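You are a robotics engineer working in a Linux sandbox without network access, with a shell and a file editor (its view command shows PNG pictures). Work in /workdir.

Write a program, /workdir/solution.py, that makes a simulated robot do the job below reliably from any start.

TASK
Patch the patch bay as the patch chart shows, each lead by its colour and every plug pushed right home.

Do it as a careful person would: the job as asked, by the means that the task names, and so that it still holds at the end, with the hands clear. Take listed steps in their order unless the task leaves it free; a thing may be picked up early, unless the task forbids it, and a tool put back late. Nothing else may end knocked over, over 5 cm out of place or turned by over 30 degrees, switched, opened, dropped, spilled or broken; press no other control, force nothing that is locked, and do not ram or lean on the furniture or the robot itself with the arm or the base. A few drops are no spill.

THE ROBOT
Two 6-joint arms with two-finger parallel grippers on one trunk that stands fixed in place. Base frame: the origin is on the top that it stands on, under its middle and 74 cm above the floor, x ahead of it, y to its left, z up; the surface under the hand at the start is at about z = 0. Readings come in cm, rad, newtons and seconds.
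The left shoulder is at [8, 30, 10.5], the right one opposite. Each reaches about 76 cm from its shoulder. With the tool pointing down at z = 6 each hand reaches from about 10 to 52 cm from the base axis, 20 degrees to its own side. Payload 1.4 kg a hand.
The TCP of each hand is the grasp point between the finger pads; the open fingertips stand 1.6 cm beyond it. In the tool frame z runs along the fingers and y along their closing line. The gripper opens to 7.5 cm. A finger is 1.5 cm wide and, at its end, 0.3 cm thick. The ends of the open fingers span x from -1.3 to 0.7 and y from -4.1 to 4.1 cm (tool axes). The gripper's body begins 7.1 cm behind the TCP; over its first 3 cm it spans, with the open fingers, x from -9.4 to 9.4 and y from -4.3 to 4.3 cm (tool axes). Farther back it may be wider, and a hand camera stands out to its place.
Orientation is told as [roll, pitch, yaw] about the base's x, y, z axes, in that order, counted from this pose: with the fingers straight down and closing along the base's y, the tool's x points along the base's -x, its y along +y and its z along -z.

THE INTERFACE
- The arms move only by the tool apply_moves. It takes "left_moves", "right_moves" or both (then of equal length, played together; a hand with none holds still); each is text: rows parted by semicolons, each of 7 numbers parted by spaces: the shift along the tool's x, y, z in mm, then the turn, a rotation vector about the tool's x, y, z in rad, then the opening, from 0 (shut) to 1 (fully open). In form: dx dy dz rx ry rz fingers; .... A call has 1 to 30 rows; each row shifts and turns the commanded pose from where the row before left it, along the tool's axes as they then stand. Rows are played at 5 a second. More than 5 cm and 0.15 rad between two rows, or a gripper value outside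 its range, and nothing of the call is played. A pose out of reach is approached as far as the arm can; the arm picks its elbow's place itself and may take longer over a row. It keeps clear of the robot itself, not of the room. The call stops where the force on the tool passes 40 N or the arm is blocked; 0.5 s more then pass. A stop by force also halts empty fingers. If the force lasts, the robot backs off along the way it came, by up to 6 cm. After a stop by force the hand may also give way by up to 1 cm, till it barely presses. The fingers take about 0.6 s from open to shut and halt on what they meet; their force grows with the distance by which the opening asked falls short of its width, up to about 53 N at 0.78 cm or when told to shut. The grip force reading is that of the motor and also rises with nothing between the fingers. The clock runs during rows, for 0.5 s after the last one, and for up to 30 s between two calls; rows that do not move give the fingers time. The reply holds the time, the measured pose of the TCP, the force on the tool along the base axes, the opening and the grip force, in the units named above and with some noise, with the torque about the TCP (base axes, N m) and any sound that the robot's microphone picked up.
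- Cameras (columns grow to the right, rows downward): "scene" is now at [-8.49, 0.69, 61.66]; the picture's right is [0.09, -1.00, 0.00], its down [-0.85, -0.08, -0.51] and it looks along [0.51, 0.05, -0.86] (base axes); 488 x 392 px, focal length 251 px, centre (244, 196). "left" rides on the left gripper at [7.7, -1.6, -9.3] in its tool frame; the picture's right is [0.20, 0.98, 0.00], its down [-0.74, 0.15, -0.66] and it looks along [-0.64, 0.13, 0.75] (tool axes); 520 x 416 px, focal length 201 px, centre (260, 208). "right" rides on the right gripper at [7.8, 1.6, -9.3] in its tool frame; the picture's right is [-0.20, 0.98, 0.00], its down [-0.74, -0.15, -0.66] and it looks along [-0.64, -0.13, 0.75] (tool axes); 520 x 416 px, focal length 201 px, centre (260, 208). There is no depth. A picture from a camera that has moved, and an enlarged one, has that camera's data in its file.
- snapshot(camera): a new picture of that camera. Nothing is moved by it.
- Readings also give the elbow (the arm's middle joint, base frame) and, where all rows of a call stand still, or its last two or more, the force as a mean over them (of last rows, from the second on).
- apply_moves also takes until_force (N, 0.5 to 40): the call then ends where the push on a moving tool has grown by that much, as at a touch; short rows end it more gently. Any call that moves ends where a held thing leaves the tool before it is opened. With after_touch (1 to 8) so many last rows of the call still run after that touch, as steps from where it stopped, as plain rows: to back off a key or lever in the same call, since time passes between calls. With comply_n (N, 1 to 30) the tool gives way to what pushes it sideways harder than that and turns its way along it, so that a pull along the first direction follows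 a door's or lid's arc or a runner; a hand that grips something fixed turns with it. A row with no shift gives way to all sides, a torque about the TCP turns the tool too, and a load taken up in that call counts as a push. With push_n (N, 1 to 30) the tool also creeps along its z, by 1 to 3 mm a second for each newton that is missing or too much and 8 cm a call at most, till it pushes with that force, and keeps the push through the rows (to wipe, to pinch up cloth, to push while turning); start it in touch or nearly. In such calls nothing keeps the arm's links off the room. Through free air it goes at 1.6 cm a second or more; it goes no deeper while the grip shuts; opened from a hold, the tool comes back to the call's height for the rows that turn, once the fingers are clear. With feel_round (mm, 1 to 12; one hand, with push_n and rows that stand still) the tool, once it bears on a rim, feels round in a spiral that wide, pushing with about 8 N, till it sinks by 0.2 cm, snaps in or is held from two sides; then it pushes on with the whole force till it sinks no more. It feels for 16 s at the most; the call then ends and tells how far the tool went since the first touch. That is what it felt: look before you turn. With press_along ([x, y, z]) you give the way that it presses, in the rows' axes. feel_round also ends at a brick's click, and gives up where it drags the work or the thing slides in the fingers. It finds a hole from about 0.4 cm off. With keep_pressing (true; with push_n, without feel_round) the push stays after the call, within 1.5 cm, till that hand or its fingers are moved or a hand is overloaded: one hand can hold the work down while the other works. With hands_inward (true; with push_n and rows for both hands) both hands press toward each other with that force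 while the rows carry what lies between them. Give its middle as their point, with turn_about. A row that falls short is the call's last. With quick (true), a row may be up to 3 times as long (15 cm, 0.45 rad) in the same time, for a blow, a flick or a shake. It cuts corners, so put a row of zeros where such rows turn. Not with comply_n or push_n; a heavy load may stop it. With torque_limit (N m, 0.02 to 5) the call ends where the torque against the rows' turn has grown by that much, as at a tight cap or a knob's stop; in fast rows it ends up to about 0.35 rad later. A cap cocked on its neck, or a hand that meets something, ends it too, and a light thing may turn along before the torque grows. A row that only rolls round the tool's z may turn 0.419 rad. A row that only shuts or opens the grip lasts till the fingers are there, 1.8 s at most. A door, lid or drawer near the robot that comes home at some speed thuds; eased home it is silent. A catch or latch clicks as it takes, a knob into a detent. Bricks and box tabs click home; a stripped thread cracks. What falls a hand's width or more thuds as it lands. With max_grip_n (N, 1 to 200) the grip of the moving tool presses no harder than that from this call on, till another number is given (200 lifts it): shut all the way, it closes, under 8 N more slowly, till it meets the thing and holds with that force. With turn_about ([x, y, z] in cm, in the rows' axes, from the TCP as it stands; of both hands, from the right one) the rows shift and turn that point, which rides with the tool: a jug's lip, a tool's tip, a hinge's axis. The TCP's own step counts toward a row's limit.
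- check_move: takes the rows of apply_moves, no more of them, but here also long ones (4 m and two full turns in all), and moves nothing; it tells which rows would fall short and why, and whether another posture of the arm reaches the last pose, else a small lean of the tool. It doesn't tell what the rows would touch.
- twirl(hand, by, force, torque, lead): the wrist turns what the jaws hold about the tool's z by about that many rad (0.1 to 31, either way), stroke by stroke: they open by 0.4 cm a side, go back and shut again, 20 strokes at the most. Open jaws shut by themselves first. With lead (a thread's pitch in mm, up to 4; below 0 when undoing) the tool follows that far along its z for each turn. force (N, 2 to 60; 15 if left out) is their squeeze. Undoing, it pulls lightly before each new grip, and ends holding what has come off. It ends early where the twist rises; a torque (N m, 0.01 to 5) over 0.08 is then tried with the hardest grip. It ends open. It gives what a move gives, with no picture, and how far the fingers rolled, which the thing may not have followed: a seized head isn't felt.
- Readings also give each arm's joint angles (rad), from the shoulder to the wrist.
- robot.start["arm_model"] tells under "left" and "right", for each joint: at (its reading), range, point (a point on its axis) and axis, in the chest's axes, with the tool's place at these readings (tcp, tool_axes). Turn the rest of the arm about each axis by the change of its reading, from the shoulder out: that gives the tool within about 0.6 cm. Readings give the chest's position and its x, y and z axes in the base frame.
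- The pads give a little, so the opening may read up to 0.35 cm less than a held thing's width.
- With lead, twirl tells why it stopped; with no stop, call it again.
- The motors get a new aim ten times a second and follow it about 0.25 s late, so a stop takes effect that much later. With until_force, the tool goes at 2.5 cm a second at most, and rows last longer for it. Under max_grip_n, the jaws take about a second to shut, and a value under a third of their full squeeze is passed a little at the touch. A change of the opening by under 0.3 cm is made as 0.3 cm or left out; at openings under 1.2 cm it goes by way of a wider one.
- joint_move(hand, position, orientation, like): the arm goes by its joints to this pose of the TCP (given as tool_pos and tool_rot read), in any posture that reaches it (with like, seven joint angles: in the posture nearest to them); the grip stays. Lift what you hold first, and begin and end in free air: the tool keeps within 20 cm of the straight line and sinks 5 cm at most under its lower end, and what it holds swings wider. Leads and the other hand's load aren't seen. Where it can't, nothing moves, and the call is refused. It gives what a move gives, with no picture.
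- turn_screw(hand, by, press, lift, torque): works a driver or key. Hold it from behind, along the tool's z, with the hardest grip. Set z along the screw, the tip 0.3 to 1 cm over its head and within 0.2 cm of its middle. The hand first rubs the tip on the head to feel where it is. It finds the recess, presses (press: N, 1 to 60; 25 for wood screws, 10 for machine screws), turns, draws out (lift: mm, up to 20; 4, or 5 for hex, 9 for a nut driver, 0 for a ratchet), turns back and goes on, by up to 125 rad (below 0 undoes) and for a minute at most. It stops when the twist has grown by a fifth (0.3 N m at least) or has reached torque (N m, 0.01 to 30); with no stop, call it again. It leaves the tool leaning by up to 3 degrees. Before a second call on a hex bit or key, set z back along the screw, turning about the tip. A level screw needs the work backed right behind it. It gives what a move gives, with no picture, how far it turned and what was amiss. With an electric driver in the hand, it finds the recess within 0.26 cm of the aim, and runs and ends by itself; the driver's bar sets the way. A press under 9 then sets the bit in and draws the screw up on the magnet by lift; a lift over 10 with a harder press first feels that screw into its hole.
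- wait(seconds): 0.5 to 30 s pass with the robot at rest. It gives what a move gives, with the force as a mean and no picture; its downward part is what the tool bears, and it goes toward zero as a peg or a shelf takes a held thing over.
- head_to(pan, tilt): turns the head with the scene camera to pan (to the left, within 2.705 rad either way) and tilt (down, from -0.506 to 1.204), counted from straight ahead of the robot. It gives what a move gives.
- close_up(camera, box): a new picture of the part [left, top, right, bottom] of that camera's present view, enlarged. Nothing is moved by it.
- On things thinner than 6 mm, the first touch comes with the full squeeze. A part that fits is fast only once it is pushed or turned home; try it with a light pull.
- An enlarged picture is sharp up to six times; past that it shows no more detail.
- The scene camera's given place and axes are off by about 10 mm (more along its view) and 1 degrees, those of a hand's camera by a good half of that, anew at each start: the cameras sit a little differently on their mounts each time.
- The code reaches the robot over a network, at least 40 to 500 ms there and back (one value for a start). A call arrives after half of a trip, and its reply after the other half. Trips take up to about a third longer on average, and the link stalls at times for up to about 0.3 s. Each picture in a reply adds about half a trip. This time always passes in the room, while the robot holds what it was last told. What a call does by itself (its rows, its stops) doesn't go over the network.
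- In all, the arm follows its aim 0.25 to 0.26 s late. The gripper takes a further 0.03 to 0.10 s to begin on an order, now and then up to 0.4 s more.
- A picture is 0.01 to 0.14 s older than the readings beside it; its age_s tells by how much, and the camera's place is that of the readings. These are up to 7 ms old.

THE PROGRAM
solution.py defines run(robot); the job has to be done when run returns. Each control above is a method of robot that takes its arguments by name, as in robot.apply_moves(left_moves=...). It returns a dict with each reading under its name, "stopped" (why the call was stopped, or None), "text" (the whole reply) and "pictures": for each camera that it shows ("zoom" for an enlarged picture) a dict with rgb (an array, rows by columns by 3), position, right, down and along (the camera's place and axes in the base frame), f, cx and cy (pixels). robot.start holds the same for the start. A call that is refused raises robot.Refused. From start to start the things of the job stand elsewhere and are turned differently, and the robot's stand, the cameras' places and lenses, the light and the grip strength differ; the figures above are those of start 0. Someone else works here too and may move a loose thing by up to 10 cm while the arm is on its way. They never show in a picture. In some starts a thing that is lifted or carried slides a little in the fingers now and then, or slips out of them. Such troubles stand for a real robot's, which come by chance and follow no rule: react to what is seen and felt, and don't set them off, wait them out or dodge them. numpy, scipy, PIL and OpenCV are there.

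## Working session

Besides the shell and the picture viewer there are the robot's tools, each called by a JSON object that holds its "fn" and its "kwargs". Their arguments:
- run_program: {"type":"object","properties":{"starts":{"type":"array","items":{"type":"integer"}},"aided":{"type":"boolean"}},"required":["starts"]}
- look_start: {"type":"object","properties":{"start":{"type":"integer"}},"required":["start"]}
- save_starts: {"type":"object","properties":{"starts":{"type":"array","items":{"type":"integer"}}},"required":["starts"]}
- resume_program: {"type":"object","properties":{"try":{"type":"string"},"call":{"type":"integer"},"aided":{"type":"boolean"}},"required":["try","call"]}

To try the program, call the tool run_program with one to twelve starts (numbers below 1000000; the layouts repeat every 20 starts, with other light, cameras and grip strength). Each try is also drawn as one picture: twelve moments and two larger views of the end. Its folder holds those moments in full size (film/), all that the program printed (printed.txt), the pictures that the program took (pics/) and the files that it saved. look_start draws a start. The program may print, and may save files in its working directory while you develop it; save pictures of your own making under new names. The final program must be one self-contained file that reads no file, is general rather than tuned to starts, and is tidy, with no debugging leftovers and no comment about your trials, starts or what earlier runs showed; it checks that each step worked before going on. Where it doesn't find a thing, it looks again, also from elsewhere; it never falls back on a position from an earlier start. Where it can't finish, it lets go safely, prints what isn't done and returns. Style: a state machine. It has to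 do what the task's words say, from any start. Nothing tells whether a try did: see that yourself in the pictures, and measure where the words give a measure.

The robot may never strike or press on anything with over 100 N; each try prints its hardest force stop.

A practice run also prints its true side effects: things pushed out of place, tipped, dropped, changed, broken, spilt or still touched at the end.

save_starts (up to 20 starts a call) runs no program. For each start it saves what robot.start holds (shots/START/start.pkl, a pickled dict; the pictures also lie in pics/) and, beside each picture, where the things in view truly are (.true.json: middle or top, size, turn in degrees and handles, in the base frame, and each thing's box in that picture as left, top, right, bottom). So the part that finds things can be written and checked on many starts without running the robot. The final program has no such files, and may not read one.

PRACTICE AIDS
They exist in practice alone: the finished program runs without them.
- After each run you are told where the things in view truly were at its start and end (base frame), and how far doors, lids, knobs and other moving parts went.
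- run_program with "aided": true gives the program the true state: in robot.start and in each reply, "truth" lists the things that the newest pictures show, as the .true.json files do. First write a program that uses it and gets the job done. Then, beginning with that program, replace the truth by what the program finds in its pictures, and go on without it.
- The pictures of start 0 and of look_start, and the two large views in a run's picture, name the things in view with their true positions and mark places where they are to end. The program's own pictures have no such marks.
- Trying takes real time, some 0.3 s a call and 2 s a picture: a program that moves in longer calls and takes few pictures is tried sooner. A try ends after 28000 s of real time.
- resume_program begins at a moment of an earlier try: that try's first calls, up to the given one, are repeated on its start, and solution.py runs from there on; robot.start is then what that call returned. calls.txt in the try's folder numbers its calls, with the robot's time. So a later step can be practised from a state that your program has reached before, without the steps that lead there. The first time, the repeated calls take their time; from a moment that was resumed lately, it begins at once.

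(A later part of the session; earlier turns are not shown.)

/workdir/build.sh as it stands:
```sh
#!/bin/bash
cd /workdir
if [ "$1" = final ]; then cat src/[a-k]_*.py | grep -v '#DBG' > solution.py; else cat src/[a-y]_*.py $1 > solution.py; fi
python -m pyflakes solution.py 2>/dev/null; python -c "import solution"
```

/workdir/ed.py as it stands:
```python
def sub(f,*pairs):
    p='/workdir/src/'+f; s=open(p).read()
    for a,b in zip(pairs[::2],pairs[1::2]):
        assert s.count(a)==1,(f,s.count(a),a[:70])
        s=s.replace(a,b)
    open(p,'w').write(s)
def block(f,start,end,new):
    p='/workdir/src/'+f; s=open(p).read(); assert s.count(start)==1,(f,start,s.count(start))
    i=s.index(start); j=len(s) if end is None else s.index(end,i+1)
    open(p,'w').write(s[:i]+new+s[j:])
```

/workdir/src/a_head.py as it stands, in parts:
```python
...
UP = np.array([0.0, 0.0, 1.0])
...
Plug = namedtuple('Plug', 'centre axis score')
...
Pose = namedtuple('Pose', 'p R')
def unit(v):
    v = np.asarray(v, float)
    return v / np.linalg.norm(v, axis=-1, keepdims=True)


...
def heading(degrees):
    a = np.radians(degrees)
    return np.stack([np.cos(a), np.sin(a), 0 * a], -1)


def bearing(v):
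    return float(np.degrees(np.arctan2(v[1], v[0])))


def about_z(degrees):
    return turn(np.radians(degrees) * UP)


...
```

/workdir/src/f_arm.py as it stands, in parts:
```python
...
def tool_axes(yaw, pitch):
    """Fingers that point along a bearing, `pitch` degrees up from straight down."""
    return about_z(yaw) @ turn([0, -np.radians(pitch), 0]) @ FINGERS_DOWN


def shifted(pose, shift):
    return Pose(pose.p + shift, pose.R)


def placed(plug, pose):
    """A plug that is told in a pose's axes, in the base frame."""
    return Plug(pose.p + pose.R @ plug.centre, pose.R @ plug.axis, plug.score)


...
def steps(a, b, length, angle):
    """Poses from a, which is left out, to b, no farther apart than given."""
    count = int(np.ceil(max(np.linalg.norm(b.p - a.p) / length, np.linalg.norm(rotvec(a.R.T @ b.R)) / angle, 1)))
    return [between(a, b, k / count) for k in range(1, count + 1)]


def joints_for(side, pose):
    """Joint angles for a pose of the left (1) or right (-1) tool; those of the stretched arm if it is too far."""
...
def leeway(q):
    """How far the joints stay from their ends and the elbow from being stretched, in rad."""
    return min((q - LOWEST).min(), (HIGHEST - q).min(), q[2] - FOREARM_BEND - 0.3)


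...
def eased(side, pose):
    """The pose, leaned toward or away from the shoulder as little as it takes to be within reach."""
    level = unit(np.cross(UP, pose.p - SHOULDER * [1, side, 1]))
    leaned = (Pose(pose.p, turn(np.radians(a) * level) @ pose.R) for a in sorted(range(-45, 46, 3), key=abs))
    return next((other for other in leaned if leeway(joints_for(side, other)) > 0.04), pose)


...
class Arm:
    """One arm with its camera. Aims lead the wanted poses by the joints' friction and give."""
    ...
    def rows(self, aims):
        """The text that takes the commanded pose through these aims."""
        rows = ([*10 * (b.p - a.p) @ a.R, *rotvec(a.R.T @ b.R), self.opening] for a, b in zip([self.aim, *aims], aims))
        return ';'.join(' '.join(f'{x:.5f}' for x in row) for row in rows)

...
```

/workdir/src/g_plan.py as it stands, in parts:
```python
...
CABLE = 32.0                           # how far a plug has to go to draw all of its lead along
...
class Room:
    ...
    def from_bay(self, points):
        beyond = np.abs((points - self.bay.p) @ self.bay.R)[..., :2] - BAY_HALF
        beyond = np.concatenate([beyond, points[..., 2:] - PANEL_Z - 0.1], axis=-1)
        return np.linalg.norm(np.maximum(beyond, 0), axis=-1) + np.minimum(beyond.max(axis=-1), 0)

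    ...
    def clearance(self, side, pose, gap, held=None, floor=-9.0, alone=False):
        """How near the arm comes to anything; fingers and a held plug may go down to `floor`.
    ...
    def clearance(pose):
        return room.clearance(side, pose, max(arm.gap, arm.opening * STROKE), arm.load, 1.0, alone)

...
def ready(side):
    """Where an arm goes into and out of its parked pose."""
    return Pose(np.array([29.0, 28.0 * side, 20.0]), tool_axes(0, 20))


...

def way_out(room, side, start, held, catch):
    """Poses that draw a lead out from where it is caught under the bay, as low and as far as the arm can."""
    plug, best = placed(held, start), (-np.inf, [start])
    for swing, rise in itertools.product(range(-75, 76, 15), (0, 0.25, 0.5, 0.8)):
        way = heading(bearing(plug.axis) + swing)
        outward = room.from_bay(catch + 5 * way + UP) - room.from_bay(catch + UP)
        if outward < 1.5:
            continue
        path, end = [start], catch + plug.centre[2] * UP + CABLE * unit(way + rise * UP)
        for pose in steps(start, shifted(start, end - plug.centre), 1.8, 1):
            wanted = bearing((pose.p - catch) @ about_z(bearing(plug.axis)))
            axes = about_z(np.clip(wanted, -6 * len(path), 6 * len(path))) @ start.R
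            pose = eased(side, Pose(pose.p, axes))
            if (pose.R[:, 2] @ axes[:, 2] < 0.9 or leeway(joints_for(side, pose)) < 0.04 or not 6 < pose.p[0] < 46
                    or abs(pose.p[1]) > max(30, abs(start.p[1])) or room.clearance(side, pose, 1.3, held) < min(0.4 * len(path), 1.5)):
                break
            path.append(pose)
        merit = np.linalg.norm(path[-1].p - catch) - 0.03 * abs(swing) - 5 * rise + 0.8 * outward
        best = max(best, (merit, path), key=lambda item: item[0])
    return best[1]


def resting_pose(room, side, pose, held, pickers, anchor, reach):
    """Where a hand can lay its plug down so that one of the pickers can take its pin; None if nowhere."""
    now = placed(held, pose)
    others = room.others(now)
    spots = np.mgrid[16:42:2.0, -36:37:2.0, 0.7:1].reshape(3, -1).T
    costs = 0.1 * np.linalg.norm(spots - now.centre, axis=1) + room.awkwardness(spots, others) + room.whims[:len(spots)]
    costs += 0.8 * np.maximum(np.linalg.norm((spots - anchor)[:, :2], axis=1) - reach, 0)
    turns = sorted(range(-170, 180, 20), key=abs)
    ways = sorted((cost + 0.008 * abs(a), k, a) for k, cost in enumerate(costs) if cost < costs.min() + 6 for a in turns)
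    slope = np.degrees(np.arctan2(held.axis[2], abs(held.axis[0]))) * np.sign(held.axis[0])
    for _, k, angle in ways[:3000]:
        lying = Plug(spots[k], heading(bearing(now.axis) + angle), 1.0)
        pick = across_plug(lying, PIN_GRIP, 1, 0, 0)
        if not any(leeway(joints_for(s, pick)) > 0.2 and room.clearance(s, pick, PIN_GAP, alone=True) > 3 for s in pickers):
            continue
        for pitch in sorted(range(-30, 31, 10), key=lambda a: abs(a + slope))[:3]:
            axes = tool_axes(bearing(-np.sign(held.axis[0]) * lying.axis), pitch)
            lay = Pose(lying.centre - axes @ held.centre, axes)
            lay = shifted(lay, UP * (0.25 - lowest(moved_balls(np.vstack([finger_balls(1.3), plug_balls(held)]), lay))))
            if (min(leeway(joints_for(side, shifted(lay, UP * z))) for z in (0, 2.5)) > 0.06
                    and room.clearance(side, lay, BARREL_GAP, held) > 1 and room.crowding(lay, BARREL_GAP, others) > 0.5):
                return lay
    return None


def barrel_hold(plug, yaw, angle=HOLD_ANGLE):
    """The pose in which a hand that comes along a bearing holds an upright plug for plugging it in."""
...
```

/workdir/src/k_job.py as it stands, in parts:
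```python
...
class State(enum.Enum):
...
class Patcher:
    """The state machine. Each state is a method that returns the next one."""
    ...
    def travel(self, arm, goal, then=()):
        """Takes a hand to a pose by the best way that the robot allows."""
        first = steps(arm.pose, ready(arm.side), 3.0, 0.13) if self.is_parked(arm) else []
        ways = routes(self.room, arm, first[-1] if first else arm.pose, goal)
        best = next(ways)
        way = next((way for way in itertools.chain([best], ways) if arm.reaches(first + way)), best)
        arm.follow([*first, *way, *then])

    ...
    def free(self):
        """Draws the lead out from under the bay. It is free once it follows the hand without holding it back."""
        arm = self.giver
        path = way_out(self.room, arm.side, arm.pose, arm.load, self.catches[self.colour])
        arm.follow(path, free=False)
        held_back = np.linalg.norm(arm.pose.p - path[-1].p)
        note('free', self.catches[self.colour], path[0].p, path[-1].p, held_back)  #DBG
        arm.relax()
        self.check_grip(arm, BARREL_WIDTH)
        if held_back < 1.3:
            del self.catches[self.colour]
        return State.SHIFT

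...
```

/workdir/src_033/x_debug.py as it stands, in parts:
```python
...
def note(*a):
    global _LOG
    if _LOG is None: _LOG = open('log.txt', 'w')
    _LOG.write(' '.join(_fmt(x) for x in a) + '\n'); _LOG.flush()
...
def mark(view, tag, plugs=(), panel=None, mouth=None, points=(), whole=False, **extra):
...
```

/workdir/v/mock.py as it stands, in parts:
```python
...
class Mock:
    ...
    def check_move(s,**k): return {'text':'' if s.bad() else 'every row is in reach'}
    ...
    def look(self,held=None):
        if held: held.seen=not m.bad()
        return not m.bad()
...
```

View /workdir/v/a.png

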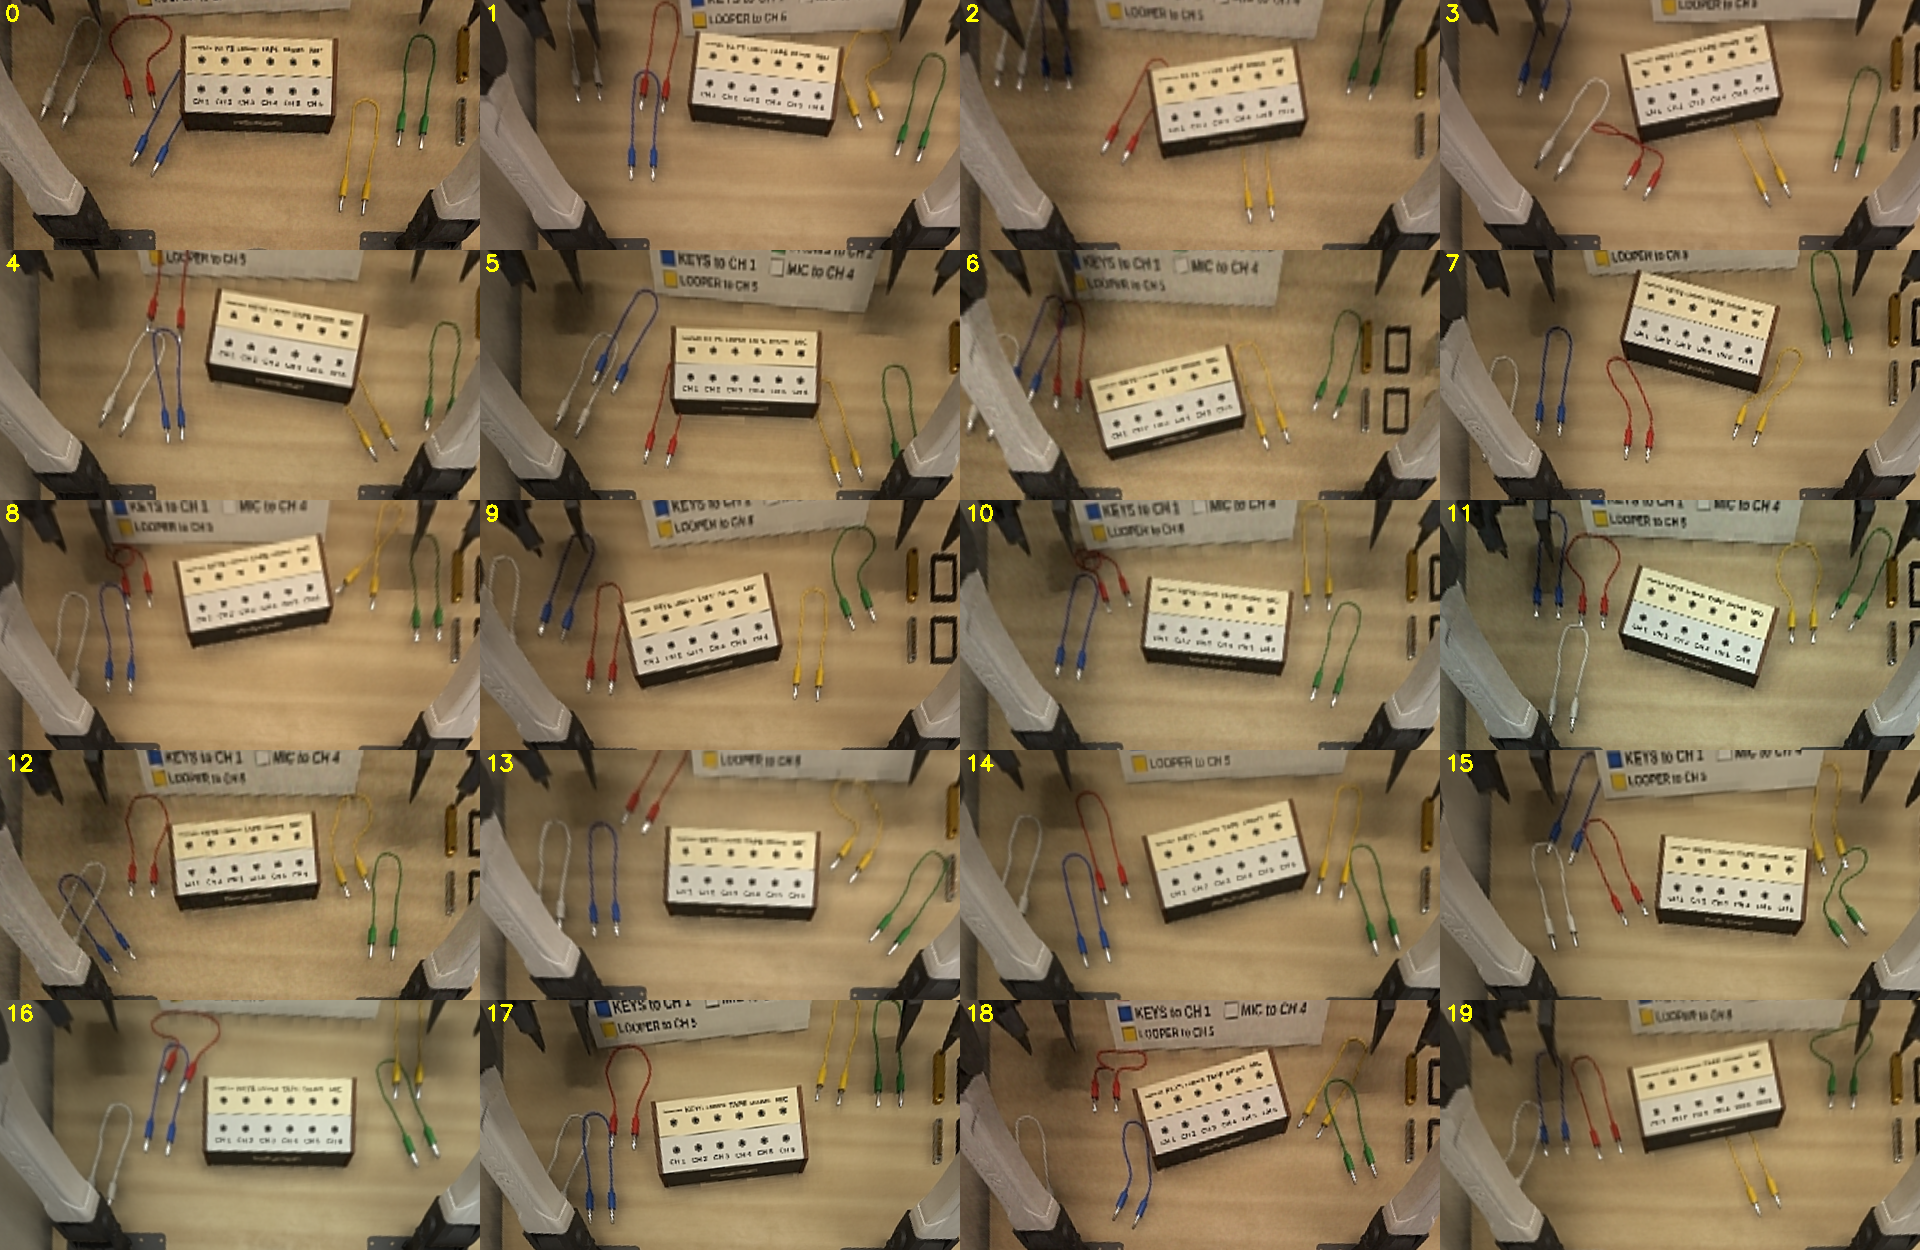

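```bash
cd /workdir && cat > /tmp/e4.py <<'EOF'
import sys; sys.path.insert(0,'/workdir')
from ed import *
block('g_plan.py','def way_out(','def resting_pose(','''def way_out(room, side, start, held, catch):
    """Poses that draw all of a lead out from where it is caught under the bay.

    The pull is steep: that takes the bay's weight off the cable, where a flat one would drag the bay along.
    """
    plug, best = placed(held, start), (-np.inf, [start])
    for whim, (swing, rise) in zip(room.whims, itertools.product(range(-75, 76, 15), (0.8, 1.2, 1.8, 2.6))):
        way = heading(bearing(plug.axis) + swing)
        outward = room.from_bay(catch + 5 * way + UP) - room.from_bay(catch + UP)
        path, end = [start], catch + (CABLE + 4) * unit(way + rise * UP)
        for pose in steps(start, shifted(start, end - plug.centre), 1.8, 1):
            pose = eased(side, Pose(pose.p, about_z(np.clip(swing, -5 * len(path), 5 * len(path))) @ start.R))
            if (leeway(joints_for(side, pose)) < 0.04 or pose.p[0] < 8
                    or room.clearance(side, pose, 1.3, held) < min(0.4 * len(path), 1.5)):
                break
            path.append(pose)
        merit = np.linalg.norm(path[-1].p - catch) - 0.02 * abs(swing) - abs(rise - 1.5) + 0.8 * outward + 3 * whim
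        best = max(best, (merit, path), key=lambda item: item[0])
    return best[1]


''')
sub('k_job.py','''        if held_back < 1.3:
''','''        if held_back < 2 and np.linalg.norm(arm.pose.p - self.catches[self.colour]) > CABLE - 5:
''')
EOF
python3 /tmp/e4.py; cp t.py t_full.py; cat > t.py <<'EOF'
print=lambda *a:None
_survey=Patcher.survey
def shot(self,tag):
    mark(self.head.look(np.array([[x,y,0] for x in (10,48) for y in (-32,32)])),tag)
def probe(self):
    G,T=self.arms[1],self.arms[-1]; out=[]
    self.travel(G,ready(1))
    for x,y,z,yaw in ((17,-14,9,20),(17,-14,9,50),(17,-14,9,85),(14,-6,9,45),(24,-24,9,10),(18,0,16,60),(30,0,16,15)):
        try: self.travel(T,barrel_hold(Plug(np.array([x,y,z],float),-UP,1),yaw))
        except Setback as e: note('NOTE',e); continue
        for a,pitch,zz in itertools.product((60,90,120),(0,25,60),(2,10,18)):
            if zz<5 and pitch>30 or (x>28 and zz<5): continue
            poses=[Pose(np.array([x,y,zz])+d*heading(a),tool_axes(a-180,pitch)) for d in np.arange(28,3,-1.0)]
            k0=next((k for k,p in enumerate(poses) if leeway(joints_for(1,p))>0.1 and self.room.clearance(1,p,2,alone=True)>-50),None)
            if k0 is None: continue
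            poses=poses[k0:]
            txt=self.link.robot.check_move(left_moves=G.rows(poses))['text']
            out.append((tuple(T.pose),[tuple(p) for p in poses],txt))
    pickle.dump(out,open('probe.pkl','wb'))
    return State.DONE
def _s(self):
    nxt=_survey(self)
    if not self.sides and not self.catches or PROBE(self): return probe(self) if PROBE(self) else State.DONE
    return nxt if self.catches and self.link.readings['clock']<190 else State.DONE
PROBE=lambda self: not self.sides and not self.catches
Patcher.survey=_s
_follow=Arm.follow
_free=Patcher.free
def _f(self):
    def follow(arm,poses,free=True,push=None):
        for k in range(0,len(poses),5):
            _follow(arm,poses[k:k+5],free,push); shot(self,'free')
    Arm.follow=follow
    try: return _free(self)
    finally: Arm.follow=_follow
Patcher.free=_f
EOF
./build.sh t.py
```

```text
(no output)
```

{"fn": "run_program", "kwargs": {"starts": [44,45,42,49]}}

```text
start 44: the program ran to its end; ended at 67 s after 47 calls; force stops 0; side effects: none; picture: runs/035_start44/film.png
truly, at the start (base frame, cm): red lead middle [51.0, 15.5, 4.2]; red plug middle [42.3, 20.6, 0.7], turned -103.0 degrees; red plug middle [40.5, 14.9, 0.7], turned -93.0 degrees; blue lead middle [32.4, 17.4, 0.5]; blue plug middle [20.9, 17.7, 0.7], turned -83.0 degrees; blue plug middle [21.2, 14.8, 0.7], turned -86.0 degrees; yellow lead middle [28.1, -18.5, 0.3]; yellow plug middle [17.0, -21.9, 0.7], turned -62.0 degrees; yellow plug middle [19.1, -25.8, 0.7], turned -62.0 degrees; green lead middle [34.5, -36.9, 0.3]; green plug middle [23.4, -33.6, 0.7], turned -96.0 degrees; green plug middle [22.9, -37.9, 0.7], turned -96.0 degrees; white lead middle [33.1, 22.5, 0.3]; white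 plug middle [23.7, 29.3, 0.7], turned -115.0 degrees; white plug middle [21.8, 25.4, 0.7], turned -114.0 degrees; tailpiece middle [43.1, -44.0, 0.7], turned -90.0 degrees
truly, at the end (base frame, cm): red lead middle [51.0, 15.5, 4.2]; red plug middle [42.3, 20.6, 0.7], turned -103.0 degrees; red plug middle [40.5, 14.9, 0.7], turned -93.0 degrees; blue lead middle [32.4, 17.4, 0.5]; blue plug middle [20.9, 17.7, 0.7], turned -83.0 degrees; blue plug middle [21.2, 14.8, 0.7], turned -86.0 degrees; yellow lead middle [27.2, -18.8, 2.1]; yellow plug middle [30.7, -30.3, 0.8], turned 16.0 degrees; yellow plug middle [23.6, -27.9, 0.7], turned -21.0 degrees; green lead middle [34.5, -36.8, 0.3]; green plug middle [23.4, -33.7, 0.7], turned -92.0 degrees; green plug middle [22.9, -37.9, 0.7], turned -96.0 degrees; white lead middle [33.1, 22.5, 0.3]; white plug middle [23.7, 29.3, 0.7], turned -115.0 degrees; white plug middle [21.8, 25.4, 0.7], turned -114.0 degrees; guitar bridge middle [30.5, -44.0, 0.7], turned -90.0 degrees

start 45: the program ran to its end; ended at 120 s after 83 calls; force stops 0; side effects: none; picture: runs/035_start45/film.png
truly, at the start (base frame, cm): red lead middle [28.5, 12.4, 0.3]; red plug middle [17.9, 17.3, 0.7], turned -104.0 degrees; red plug middle [16.9, 12.9, 0.8], turned -105.0 degrees; blue lead middle [42.8, 20.2, 0.4]; blue plug middle [33.4, 27.0, 0.7], turned -115.0 degrees; blue plug middle [31.5, 23.0, 0.7], turned -115.0 degrees; yellow lead middle [24.8, -18.7, 0.3]; yellow plug middle [13.2, -19.9, 0.7], turned -73.0 degrees; yellow plug middle [14.5, -24.1, 0.7], turned -73.0 degrees; green lead middle [27.8, -32.6, 0.3]; green plug middle [16.2, -31.9, 0.7], turned -83.0 degrees; white lead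 middle [34.0, 28.0, 0.3]; white plug middle [24.4, 34.5, 0.7], turned -113.0 degrees; white plug middle [22.7, 30.4, 0.7], turned -113.0 degrees; tailpiece middle [38.1, -44.0, 0.7], turned -90.0 degrees; guitar bridge middle [25.5, -44.0, 0.7], turned -90.0 degrees
truly, at the end (base frame, cm): red lead middle [19.6, 10.0, 0.5]; red plug middle [17.7, 25.5, 0.7], turned -170.0 degrees; red plug middle [11.5, 12.7, 0.7], turned -136.0 degrees; blue lead middle [42.8, 20.2, 0.4]; blue plug middle [33.4, 27.0, 0.7], turned -115.0 degrees; blue plug middle [31.5, 23.0, 0.7], turned -115.0 degrees; yellow lead middle [33.5, -24.8, 0.6]; yellow plug middle [32.6, -35.6, 0.9], turned 1.0 degrees; yellow plug middle [22.3, -27.8, 0.7], turned -83.0 degrees; green lead middle [27.8, -32.6, 0.3]; green plug middle [16.2, -31.9, 0.7], turned -83.0 degrees; green plug middle [16.8, -36.3, 0.7], turned -83.0 degrees; white lead middle [34.0, 28.0, 0.3]; white plug middle [24.4, 34.5, 0.7], turned -113.0 degrees; white plug middle [22.7, 30.4, 0.7], turned -113.0 degrees; guitar bridge middle [25.5, -44.0, 0.7], turned -90.0 degrees

start 42: the program ran to its end; ended at 108 s after 76 calls; force stops 0; side effects: none; picture: runs/035_start42/film.png
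truly, at the start (base frame, cm): red lead middle [38.8, 14.8, 0.3]; red plug middle [29.6, 21.9, 0.7], turned -117.0 degrees; red plug middle [27.6, 18.0, 0.7], turned -117.0 degrees; blue lead middle [53.9, 33.0, 0.3]; blue plug middle [42.4, 34.5, 0.7], turned -86.0 degrees; blue plug middle [42.6, 30.1, 0.7], turned -86.0 degrees; yellow lead middle [28.2, -6.4, 0.3]; yellow plug middle [16.6, -5.3, 0.7], turned -84.0 degrees; yellow plug middle [17.0, -9.7, 0.7], turned -84.0 degrees; green lead middle [52.4, -30.7, 0.3]; green plug middle [42.0, -25.6, 0.7], turned -105.0 degrees; green plug middle [40.8, -29.8, 0.7], turned -105.0 degrees; white lead middle [54.1, 39.7, 0.3]; white plug middle [43.2, 43.6, 0.7], turned -99.0 degrees; white plug middle [42.5, 39.2, 0.7], turned -99.0 degrees; tailpiece middle [43.1, -39.0, 0.7], turned -90.0 degrees
truly, at the end (base frame, cm): red lead middle [38.2, 24.5, 2.6]; red plug middle [26.1, 29.5, 0.7], turned -138.0 degrees; red plug middle [32.9, 25.8, 0.7], turned -138.0 degrees; blue lead middle [53.9, 33.0, 0.3]; blue plug middle [42.4, 34.5, 0.7], turned -86.0 degrees; blue plug middle [42.6, 30.1, 0.7], turned -86.0 degrees; yellow lead middle [20.4, 1.7, 3.1]; yellow plug middle [14.0, -6.5, 0.8], turned -33.0 degrees; yellow plug middle [20.0, -10.0, 0.8], turned -30.0 degrees; green lead middle [52.4, -30.7, 0.3]; green plug middle [42.0, -25.6, 0.7], turned -105.0 degrees; green plug middle [40.8, -29.8, 0.7], turned -105.0 degrees; white lead middle [54.1, 39.7, 0.3]; white plug middle [43.2, 43.6, 0.7], turned -99.0 degrees; white plug middle [42.5, 39.2, 0.7], turned -99.0 degrees; guitar bridge middle [30.5, -39.0, 0.7], turned -90.0 degrees

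start 49: the program ran to its end; ended at 58 s after 173 calls; force stops 0; side effects: none; picture: runs/035_start49/film.png
truly, at the start (base frame, cm): red lead middle [34.7, 25.9, 0.3]; red plug middle [23.6, 29.3, 0.7], turned -96.0 degrees; red plug middle [23.1, 24.9, 0.7], turned -96.0 degrees; blue lead middle [44.9, 32.6, 0.3]; blue plug middle [34.7, 38.1, 0.7], turned -107.0 degrees; blue plug middle [33.4, 33.9, 0.7], turned -107.0 degrees; yellow lead middle [33.5, -14.5, 0.3]; yellow plug middle [22.3, -11.2, 0.7], turned -96.0 degrees; yellow plug middle [21.9, -15.6, 0.7], turned -96.0 degrees; green lead middle [47.1, -22.3, 0.3]; green plug middle [35.7, -21.2, 0.7], turned -68.0 degrees; green plug middle [37.3, -25.3, 0.7], turned -68.0 degrees; white lead middle [40.2, 46.4, 0.3]; white plug middle [28.8, 48.9, 0.7], turned -91.0 degrees; white plug middle [28.7, 44.5, 0.7], turned -91.0 degrees; tailpiece middle [43.1, -34.0, 0.7], turned -90.0 degrees
truly, at the end (base frame, cm): red lead middle [34.7, 25.9, 0.3]; red plug middle [23.6, 29.3, 0.7], turned -96.0 degrees; red plug middle [23.1, 24.9, 0.7], turned -96.0 degrees; blue lead middle [44.9, 32.6, 0.3]; blue plug middle [34.7, 38.1, 0.7], turned -107.0 degrees; blue plug middle [33.4, 33.9, 0.7], turned -107.0 degrees; yellow lead middle [33.5, -14.5, 0.3]; yellow plug middle [22.3, -11.2, 0.7], turned -96.0 degrees; yellow plug middle [21.9, -15.6, 0.7], turned -96.0 degrees; green lead middle [47.1, -22.3, 0.3]; green plug middle [35.7, -21.2, 0.7], turned -68.0 degrees; green plug middle [37.3, -25.3, 0.7], turned -68.0 degrees; white lead middle [40.2, 46.4, 0.3]; white plug middle [28.8, 48.9, 0.7], turned -91.0 degrees; white plug middle [28.7, 44.5, 0.7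], turned -91.0 degrees; patch bay middle [30.2, 7.1, 3.0], turned -78.0 degrees
```

```bash
cd /workdir && ls && wc -l src/* && cat src/a_head.py src/f_arm.py
```

```text
build.sh
ed.py
ex.py
kin.py
kin2.py
lib0.py
lib1.py
log.txt
mont.py
mt.py
p1.py
pic.py
pics
runs
shots
sm.py
solution.py
src
src_033
start0
t.py
t_full.py
v
    80 src/a_head.py
    99 src/b_view.py
   241 src/c_plug.py
    98 src/d_bay.py
    96 src/e_chart.py
   227 src/f_arm.py
   414 src/g_plan.py
   330 src/h_eyes.py
   703 src/k_job.py
    33 src/x_debug.py
  2321 total
"""Patches a patch bay as its chart shows.

One hand, the giver, picks a lying plug by its pin and stands it up. The other, the taker, takes it by
the barrel, finds the jack with its own camera and rocks the plug in under a firm push until it snaps
home. Meanwhile the giver holds the lead's second plug, so that it can't swing out of reach.
Lengths are in cm, in the robot's base frame unless a name says otherwise.
"""
import copy
import enum
import functools
import itertools
from collections import Counter, namedtuple

import cv2
import numpy as np
from scipy.optimize import least_squares
from scipy.spatial.transform import Rotation

UP = np.array([0.0, 0.0, 1.0])

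# A plug: a pin, then a barrel. It is told by the barrel's middle and the direction of the pin.
PIN_LENGTH, PIN_RADIUS = 3.0, 0.32
BARREL_HALF, BARREL_RADIUS = 1.6, 0.7
TIP = BARREL_HALF + PIN_LENGTH
# Their profiles, as (place along the axis, radius).
BARREL = [(-BARREL_HALF, 0.54), (0.18 - BARREL_HALF, BARREL_RADIUS), (BARREL_HALF - 0.02, BARREL_RADIUS)]
PIN = [(BARREL_HALF, PIN_RADIUS), (TIP - 0.14, PIN_RADIUS), (TIP, 0.2)]
Plug = namedtuple('Plug', 'centre axis score')

# The bay, in its own axes: x to the back, y to the left, z up, from the middle of the panel.
PANEL_Z = 5.8
BAY_HALF = np.array([6.7, 13.8])
JACKS = np.array([[[x, 10.0 - 4.0 * column, 0.0] for column in range(6)] for x in (2.5, -2.5)])
Pose = namedtuple('Pose', 'p R')


def unit(v):
    v = np.asarray(v, float)
    return v / np.linalg.norm(v, axis=-1, keepdims=True)


def turn(rotvec):
    return Rotation.from_rotvec(rotvec).as_matrix()


def rotvec(matrix):
    return Rotation.from_matrix(matrix).as_rotvec()


def turn_onto(a, b):
    """The smallest rotation that takes the unit vector a to b."""
    w = np.cross(a, b)
    return turn(w * np.arctan2(np.linalg.norm(w), a @ b) / max(np.linalg.norm(w), 1e-9))


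def heading(degrees):
    a = np.radians(degrees)
    return np.stack([np.cos(a), np.sin(a), 0 * a], -1)


def bearing(v):
    return float(np.degrees(np.arctan2(v[1], v[0])))


def about_z(degrees):
    return turn(np.radians(degrees) * UP)


def flat_distance(a, b):
    return float(np.hypot(a[0] - b[0], a[1] - b[1]))


def rear(plug):
    return plug.centre - BARREL_HALF * plug.axis


def ramp(x, low, high):
    return np.clip((x - low) / (high - low), 0, 1)


# ---------------------------------------------------------------- the arms

FINGERS_DOWN = np.diag([-1.0, 1.0, -1.0])
SHOULDER, SHOULDER_OFFSET = np.array([6.0, 30.0, 10.5]), 2.0
UPPER_ARM, FOREARM, FOREARM_BEND, WRIST = 26.4, np.hypot(24.5, 6.0), np.arctan2(6.0, 24.5), 7.4
TCP_FROM_WRIST = np.array([4.395, 0.0, 16.63])
LOWEST = np.array([-2.583, -1.536, 0.035, -1.536, 0.035, -2.059])
HIGHEST = np.array([3.019, 2.059, 3.054, 1.536, 3.107, 2.059])
SLACK = np.array([4.5, 13, 10, 8, 8, 8]) / 1000        # how far friction keeps a joint behind its aim, rad
STIFFNESS = np.array([80, 80, 80, 10, 10, 10])         # N m / rad
STROKE, FINGER_END = 7.5, 1.6


class Setback(Exception):
    """A step didn't work."""


def tool_axes(yaw, pitch):
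    """Fingers that point along a bearing, `pitch` degrees up from straight down."""
    return about_z(yaw) @ turn([0, -np.radians(pitch), 0]) @ FINGERS_DOWN


def shifted(pose, shift):
    return Pose(pose.p + shift, pose.R)


def placed(plug, pose):
    """A plug that is told in a pose's axes, in the base frame."""
    return Plug(pose.p + pose.R @ plug.centre, pose.R @ plug.axis, plug.score)


def within(plug, pose):
    return Plug((plug.centre - pose.p) @ pose.R, plug.axis @ pose.R, plug.score)


def between(a, b, share):
    return Pose(a.p + share * (b.p - a.p), a.R @ turn(share * rotvec(a.R.T @ b.R)))


def steps(a, b, length, angle):
    """Poses from a, which is left out, to b, no farther apart than given."""
    count = int(np.ceil(max(np.linalg.norm(b.p - a.p) / length, np.linalg.norm(rotvec(a.R.T @ b.R)) / angle, 1)))
    return [between(a, b, k / count) for k in range(1, count + 1)]


def joints_for(side, pose):
    """Joint angles for a pose of the left (1) or right (-1) tool; those of the stretched arm if it is too far."""
    x, z = pose.R[:, 0], pose.R[:, 2]
    wrist = pose.p - pose.R @ TCP_FROM_WRIST - SHOULDER * [1, side, 1]
    azimuth = np.arctan2(wrist[1], wrist[0])
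    out = np.array([np.cos(azimuth), np.sin(azimuth), 0])
    dip = np.arctan2(-z[2], z @ out)
    r, h = wrist @ out - SHOULDER_OFFSET - WRIST * np.cos(dip), wrist[2] + WRIST * np.sin(dip)
    span = np.hypot(r, h)
    rise = np.arctan2(h, r) + np.arccos(min((span ** 2 + UPPER_ARM ** 2 - FOREARM ** 2) / (2 * span * UPPER_ARM), 1))
    fore = FOREARM_BEND - np.arctan2(h - UPPER_ARM * np.sin(rise), r - UPPER_ARM * np.cos(rise))
    under = -np.sin(dip) * out - np.cos(dip) * UP
    roll = np.arctan2(-pose.R[:, 1] @ under, x @ under)
    swing = np.arcsin(np.clip(z[1] * out[0] - z[0] * out[1], -1, 1))
    return np.array([-side * azimuth, np.pi / 2 - rise, fore + rise, dip - fore, np.pi / 2 + side * swing, -side * roll])


def leeway(q):
    """How far the joints stay from their ends and the elbow from being stretched, in rad."""
    return min((q - LOWEST).min(), (HIGHEST - q).min(), q[2] - FOREARM_BEND - 0.3)


def links(side, q):
    """The elbow, the wrist and the tool's pose at these joint angles."""
    out = np.array([np.cos(q[0]), -side * np.sin(q[0]), 0])

    def ray(rise):
        return np.cos(rise) * out + np.sin(rise) * UP

    fore = q[1] + q[2] - np.pi / 2
    dip, swing, roll = fore + q[3], side * (q[4] - np.pi / 2), -side * q[5]
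    elbow = SHOULDER * [1, side, 1] + SHOULDER_OFFSET * out + UPPER_ARM * ray(np.pi / 2 - q[1])
    wrist = elbow + FOREARM * ray(FOREARM_BEND - fore) + WRIST * ray(-dip)
    z = np.cos(swing) * ray(-dip) + np.sin(swing) * np.array([-out[1], out[0], 0])
    under = ray(-dip - np.pi / 2)
    x = np.cos(roll) * under + np.sin(roll) * np.cross(z, under)
    axes = np.column_stack([x, np.cross(z, x), z])
    return elbow, wrist, Pose(wrist + axes @ TCP_FROM_WRIST, axes)


def pose_at(side, q):
    return links(side, np.clip(q, LOWEST + 0.005, HIGHEST - 0.005))[2]


def eased(side, pose):
    """The pose, leaned toward or away from the shoulder as little as it takes to be within reach."""
    level = unit(np.cross(UP, pose.p - SHOULDER * [1, side, 1]))
    leaned = (Pose(pose.p, turn(np.radians(a) * level) @ pose.R) for a in sorted(range(-45, 46, 3), key=abs))
    return next((other for other in leaned if leeway(joints_for(side, other)) > 0.04), pose)


class Link:
    """The robot, its latest readings and the moves of one arm or both."""

    def __init__(self, robot):
        self.robot, self.readings = robot, robot.start
        self.snapped = False   # whether a snap has been heard since this was last cleared

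    def play(self, moves, free=True):
        """Sends each arm through its aims, one a row. Unless the way should be free, a stop by force just ends it."""
        moves = {arm: [aim for a, b in zip([arm.aim, *aims], aims) for aim in steps(a, b, 4.8, 0.145)]
                 for arm, aims in moves.items()}
        count = max(len(aims) for aims in moves.values())
        for first in range(0, count, 30):
            parts = {arm: (aims + aims[-1:] * count)[first:min(first + 30, count)] for arm, aims in moves.items()}
            self.readings = self.robot.apply_moves(**{arm.key: arm.rows(aims) for arm, aims in parts.items()})
            self.snapped |= 'snap' in self.readings['text']
            stop = self.readings['stopped'] or 'out of reach' * ('out of reach' in self.readings['text'])
            for arm, aims in parts.items():
                arm.aim = aims[-1]
                note_move(arm, self.readings)  #DBG
                if stop:
                    arm.aim = arm.pose
            if 'force' in stop and not free:
                return
            if stop:
                raise Setback(f'a move was cut short: {stop}')

    def follow(self, ways, free=True, push=None):
        """Takes each arm's tool through its poses. `push` is a force for it to bear on what it meets."""
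        self.play({arm: arm.aims(poses, push) for arm, poses in ways.items()}, free)
        for arm in ways if free else ():
            q = joints_for(arm.side, arm.pose)
            lag = np.clip(joints_for(arm.side, arm.aim) - q, -1.3 * SLACK, 1.3 * SLACK)
            arm.aim = links(arm.side, q + lag)[2]

    def picture(self, camera, box=None):
        if box is None:
            return self.robot.snapshot(camera=camera)['pictures'][camera]
        return self.robot.close_up(camera=camera, box=box)['pictures']['zoom']


def zoom_box(view, pixels, margin):
    """A box of the picture's shape that holds these pixels, or as many of them as the picture does."""
    low = np.clip(np.min(pixels, axis=0) - margin, 0, view.size)
    high = np.clip(np.max(pixels, axis=0) + margin, 0, view.size)
    half = view.size / 2 * np.clip(np.max((high - low) / view.size), 1 / 6, 1)
    middle = np.clip((low + high) / 2, half, view.size - half)
    return [int(x) for x in (*(middle - half), *(middle + half))]


class Arm:
    """One arm with its camera. Aims lead the wanted poses by the joints' friction and give."""

    def __init__(self, link, hand):
        self.link, self.hand, self.key, self.side = link, hand, f'{hand}_moves', 1 if hand == 'left' else -1
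        self.aim, self.opening = self.pose, 1.0
        self.load = None       # the plug in the fingers, in the tool's axes
        picture = link.readings['pictures'][hand]
        self.tone = white_balance(picture)
        self.lens = View(picture).within(self.pose)
        self.mount = np.zeros(3)

    @property
    def pose(self):
        position, angles = (self.link.readings[f'{self.hand}_tool_{key}'] for key in ('pos', 'rot'))
        return Pose(np.array(position), Rotation.from_euler('xyz', angles).as_matrix() @ FINGERS_DOWN)

    @property
    def gap(self):
        return self.link.readings[f'{self.hand}_finger_gap']

    def look(self, points=None, margin=0.0):
        """A view in the tool's axes; enlarged around these points of it, with a margin in cm, if any."""
        box = None
        if points is not None:
            points = np.atleast_2d(points) - self.mount
            scale = self.lens.f / np.linalg.norm(points[0] - self.lens.eye)
            box = zoom_box(self.lens, self.lens.project(points), margin * scale)
        view = View(self.link.picture(self.hand, box), self.tone)
        view.eye, view.axes = self.lens.eye + self.mount, self.lens.axes
        return view

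    def rows(self, aims):
        """The text that takes the commanded pose through these aims."""
        rows = ([*10 * (b.p - a.p) @ a.R, *rotvec(a.R.T @ b.R), self.opening] for a, b in zip([self.aim, *aims], aims))
        return ';'.join(' '.join(f'{x:.5f}' for x in row) for row in rows)

    def reaches(self, poses):
        """Whether the robot lets the tool go through these poses."""
        some = poses[::-1][::-(-len(poses) // 30)][::-1]
        return 'every row is in reach' in self.link.robot.check_move(**{self.key: self.rows(some)})['text']

    def aims(self, poses, push):
        """What to ask of the arm for the tool to go through these poses."""
        path = np.array([joints_for(self.side, pose) for pose in (self.pose, *poses)])
        aims = []
        for k in range(1, len(path)):
            lead = SLACK * np.tanh((path[min(k + 2, len(path) - 1)] - path[max(k - 3, 0)]) / 0.002)
            if push is not None:
                lead = self.give(path[k], push)
            aims.append(pose_at(self.side, path[k] + lead))
        return aims + aims[-1:]

    def follow(self, poses, free=True, push=None):
        self.link.follow({self: poses}, free, push)

    def give(self, q, force):
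        """How far each joint gives way under a force at the TCP."""
        here = links(self.side, q)[2].p
        levers = np.array([links(self.side, q + step)[2].p - here for step in 1e-5 * np.eye(6)]) / 1e-3
        return levers @ force / STIFFNESS

    def glide(self, pose, step=1.5, free=True):
        """A straight move at `step` cm a row."""
        self.follow(steps(self.pose, pose, step, 0.06 * step), free=free)

    def swing_to(self, pose):
        """Goes to a pose in any posture that reaches it."""
        angles = Rotation.from_matrix(pose.R @ FINGERS_DOWN).as_euler('xyz')
        self.link.readings = self.link.robot.joint_move(hand=self.hand, position=list(pose.p), orientation=list(angles))
        self.aim = self.pose

    def relax(self):
        """Takes off any push."""
        self.link.play({self: steps(self.aim, self.pose, 2.0, 0.08)}, free=False)

    def grip(self, gap):
        self.opening = min(gap / STROKE, 1.0)
        self.link.play({self: [self.aim] * 2}, free=False)
```

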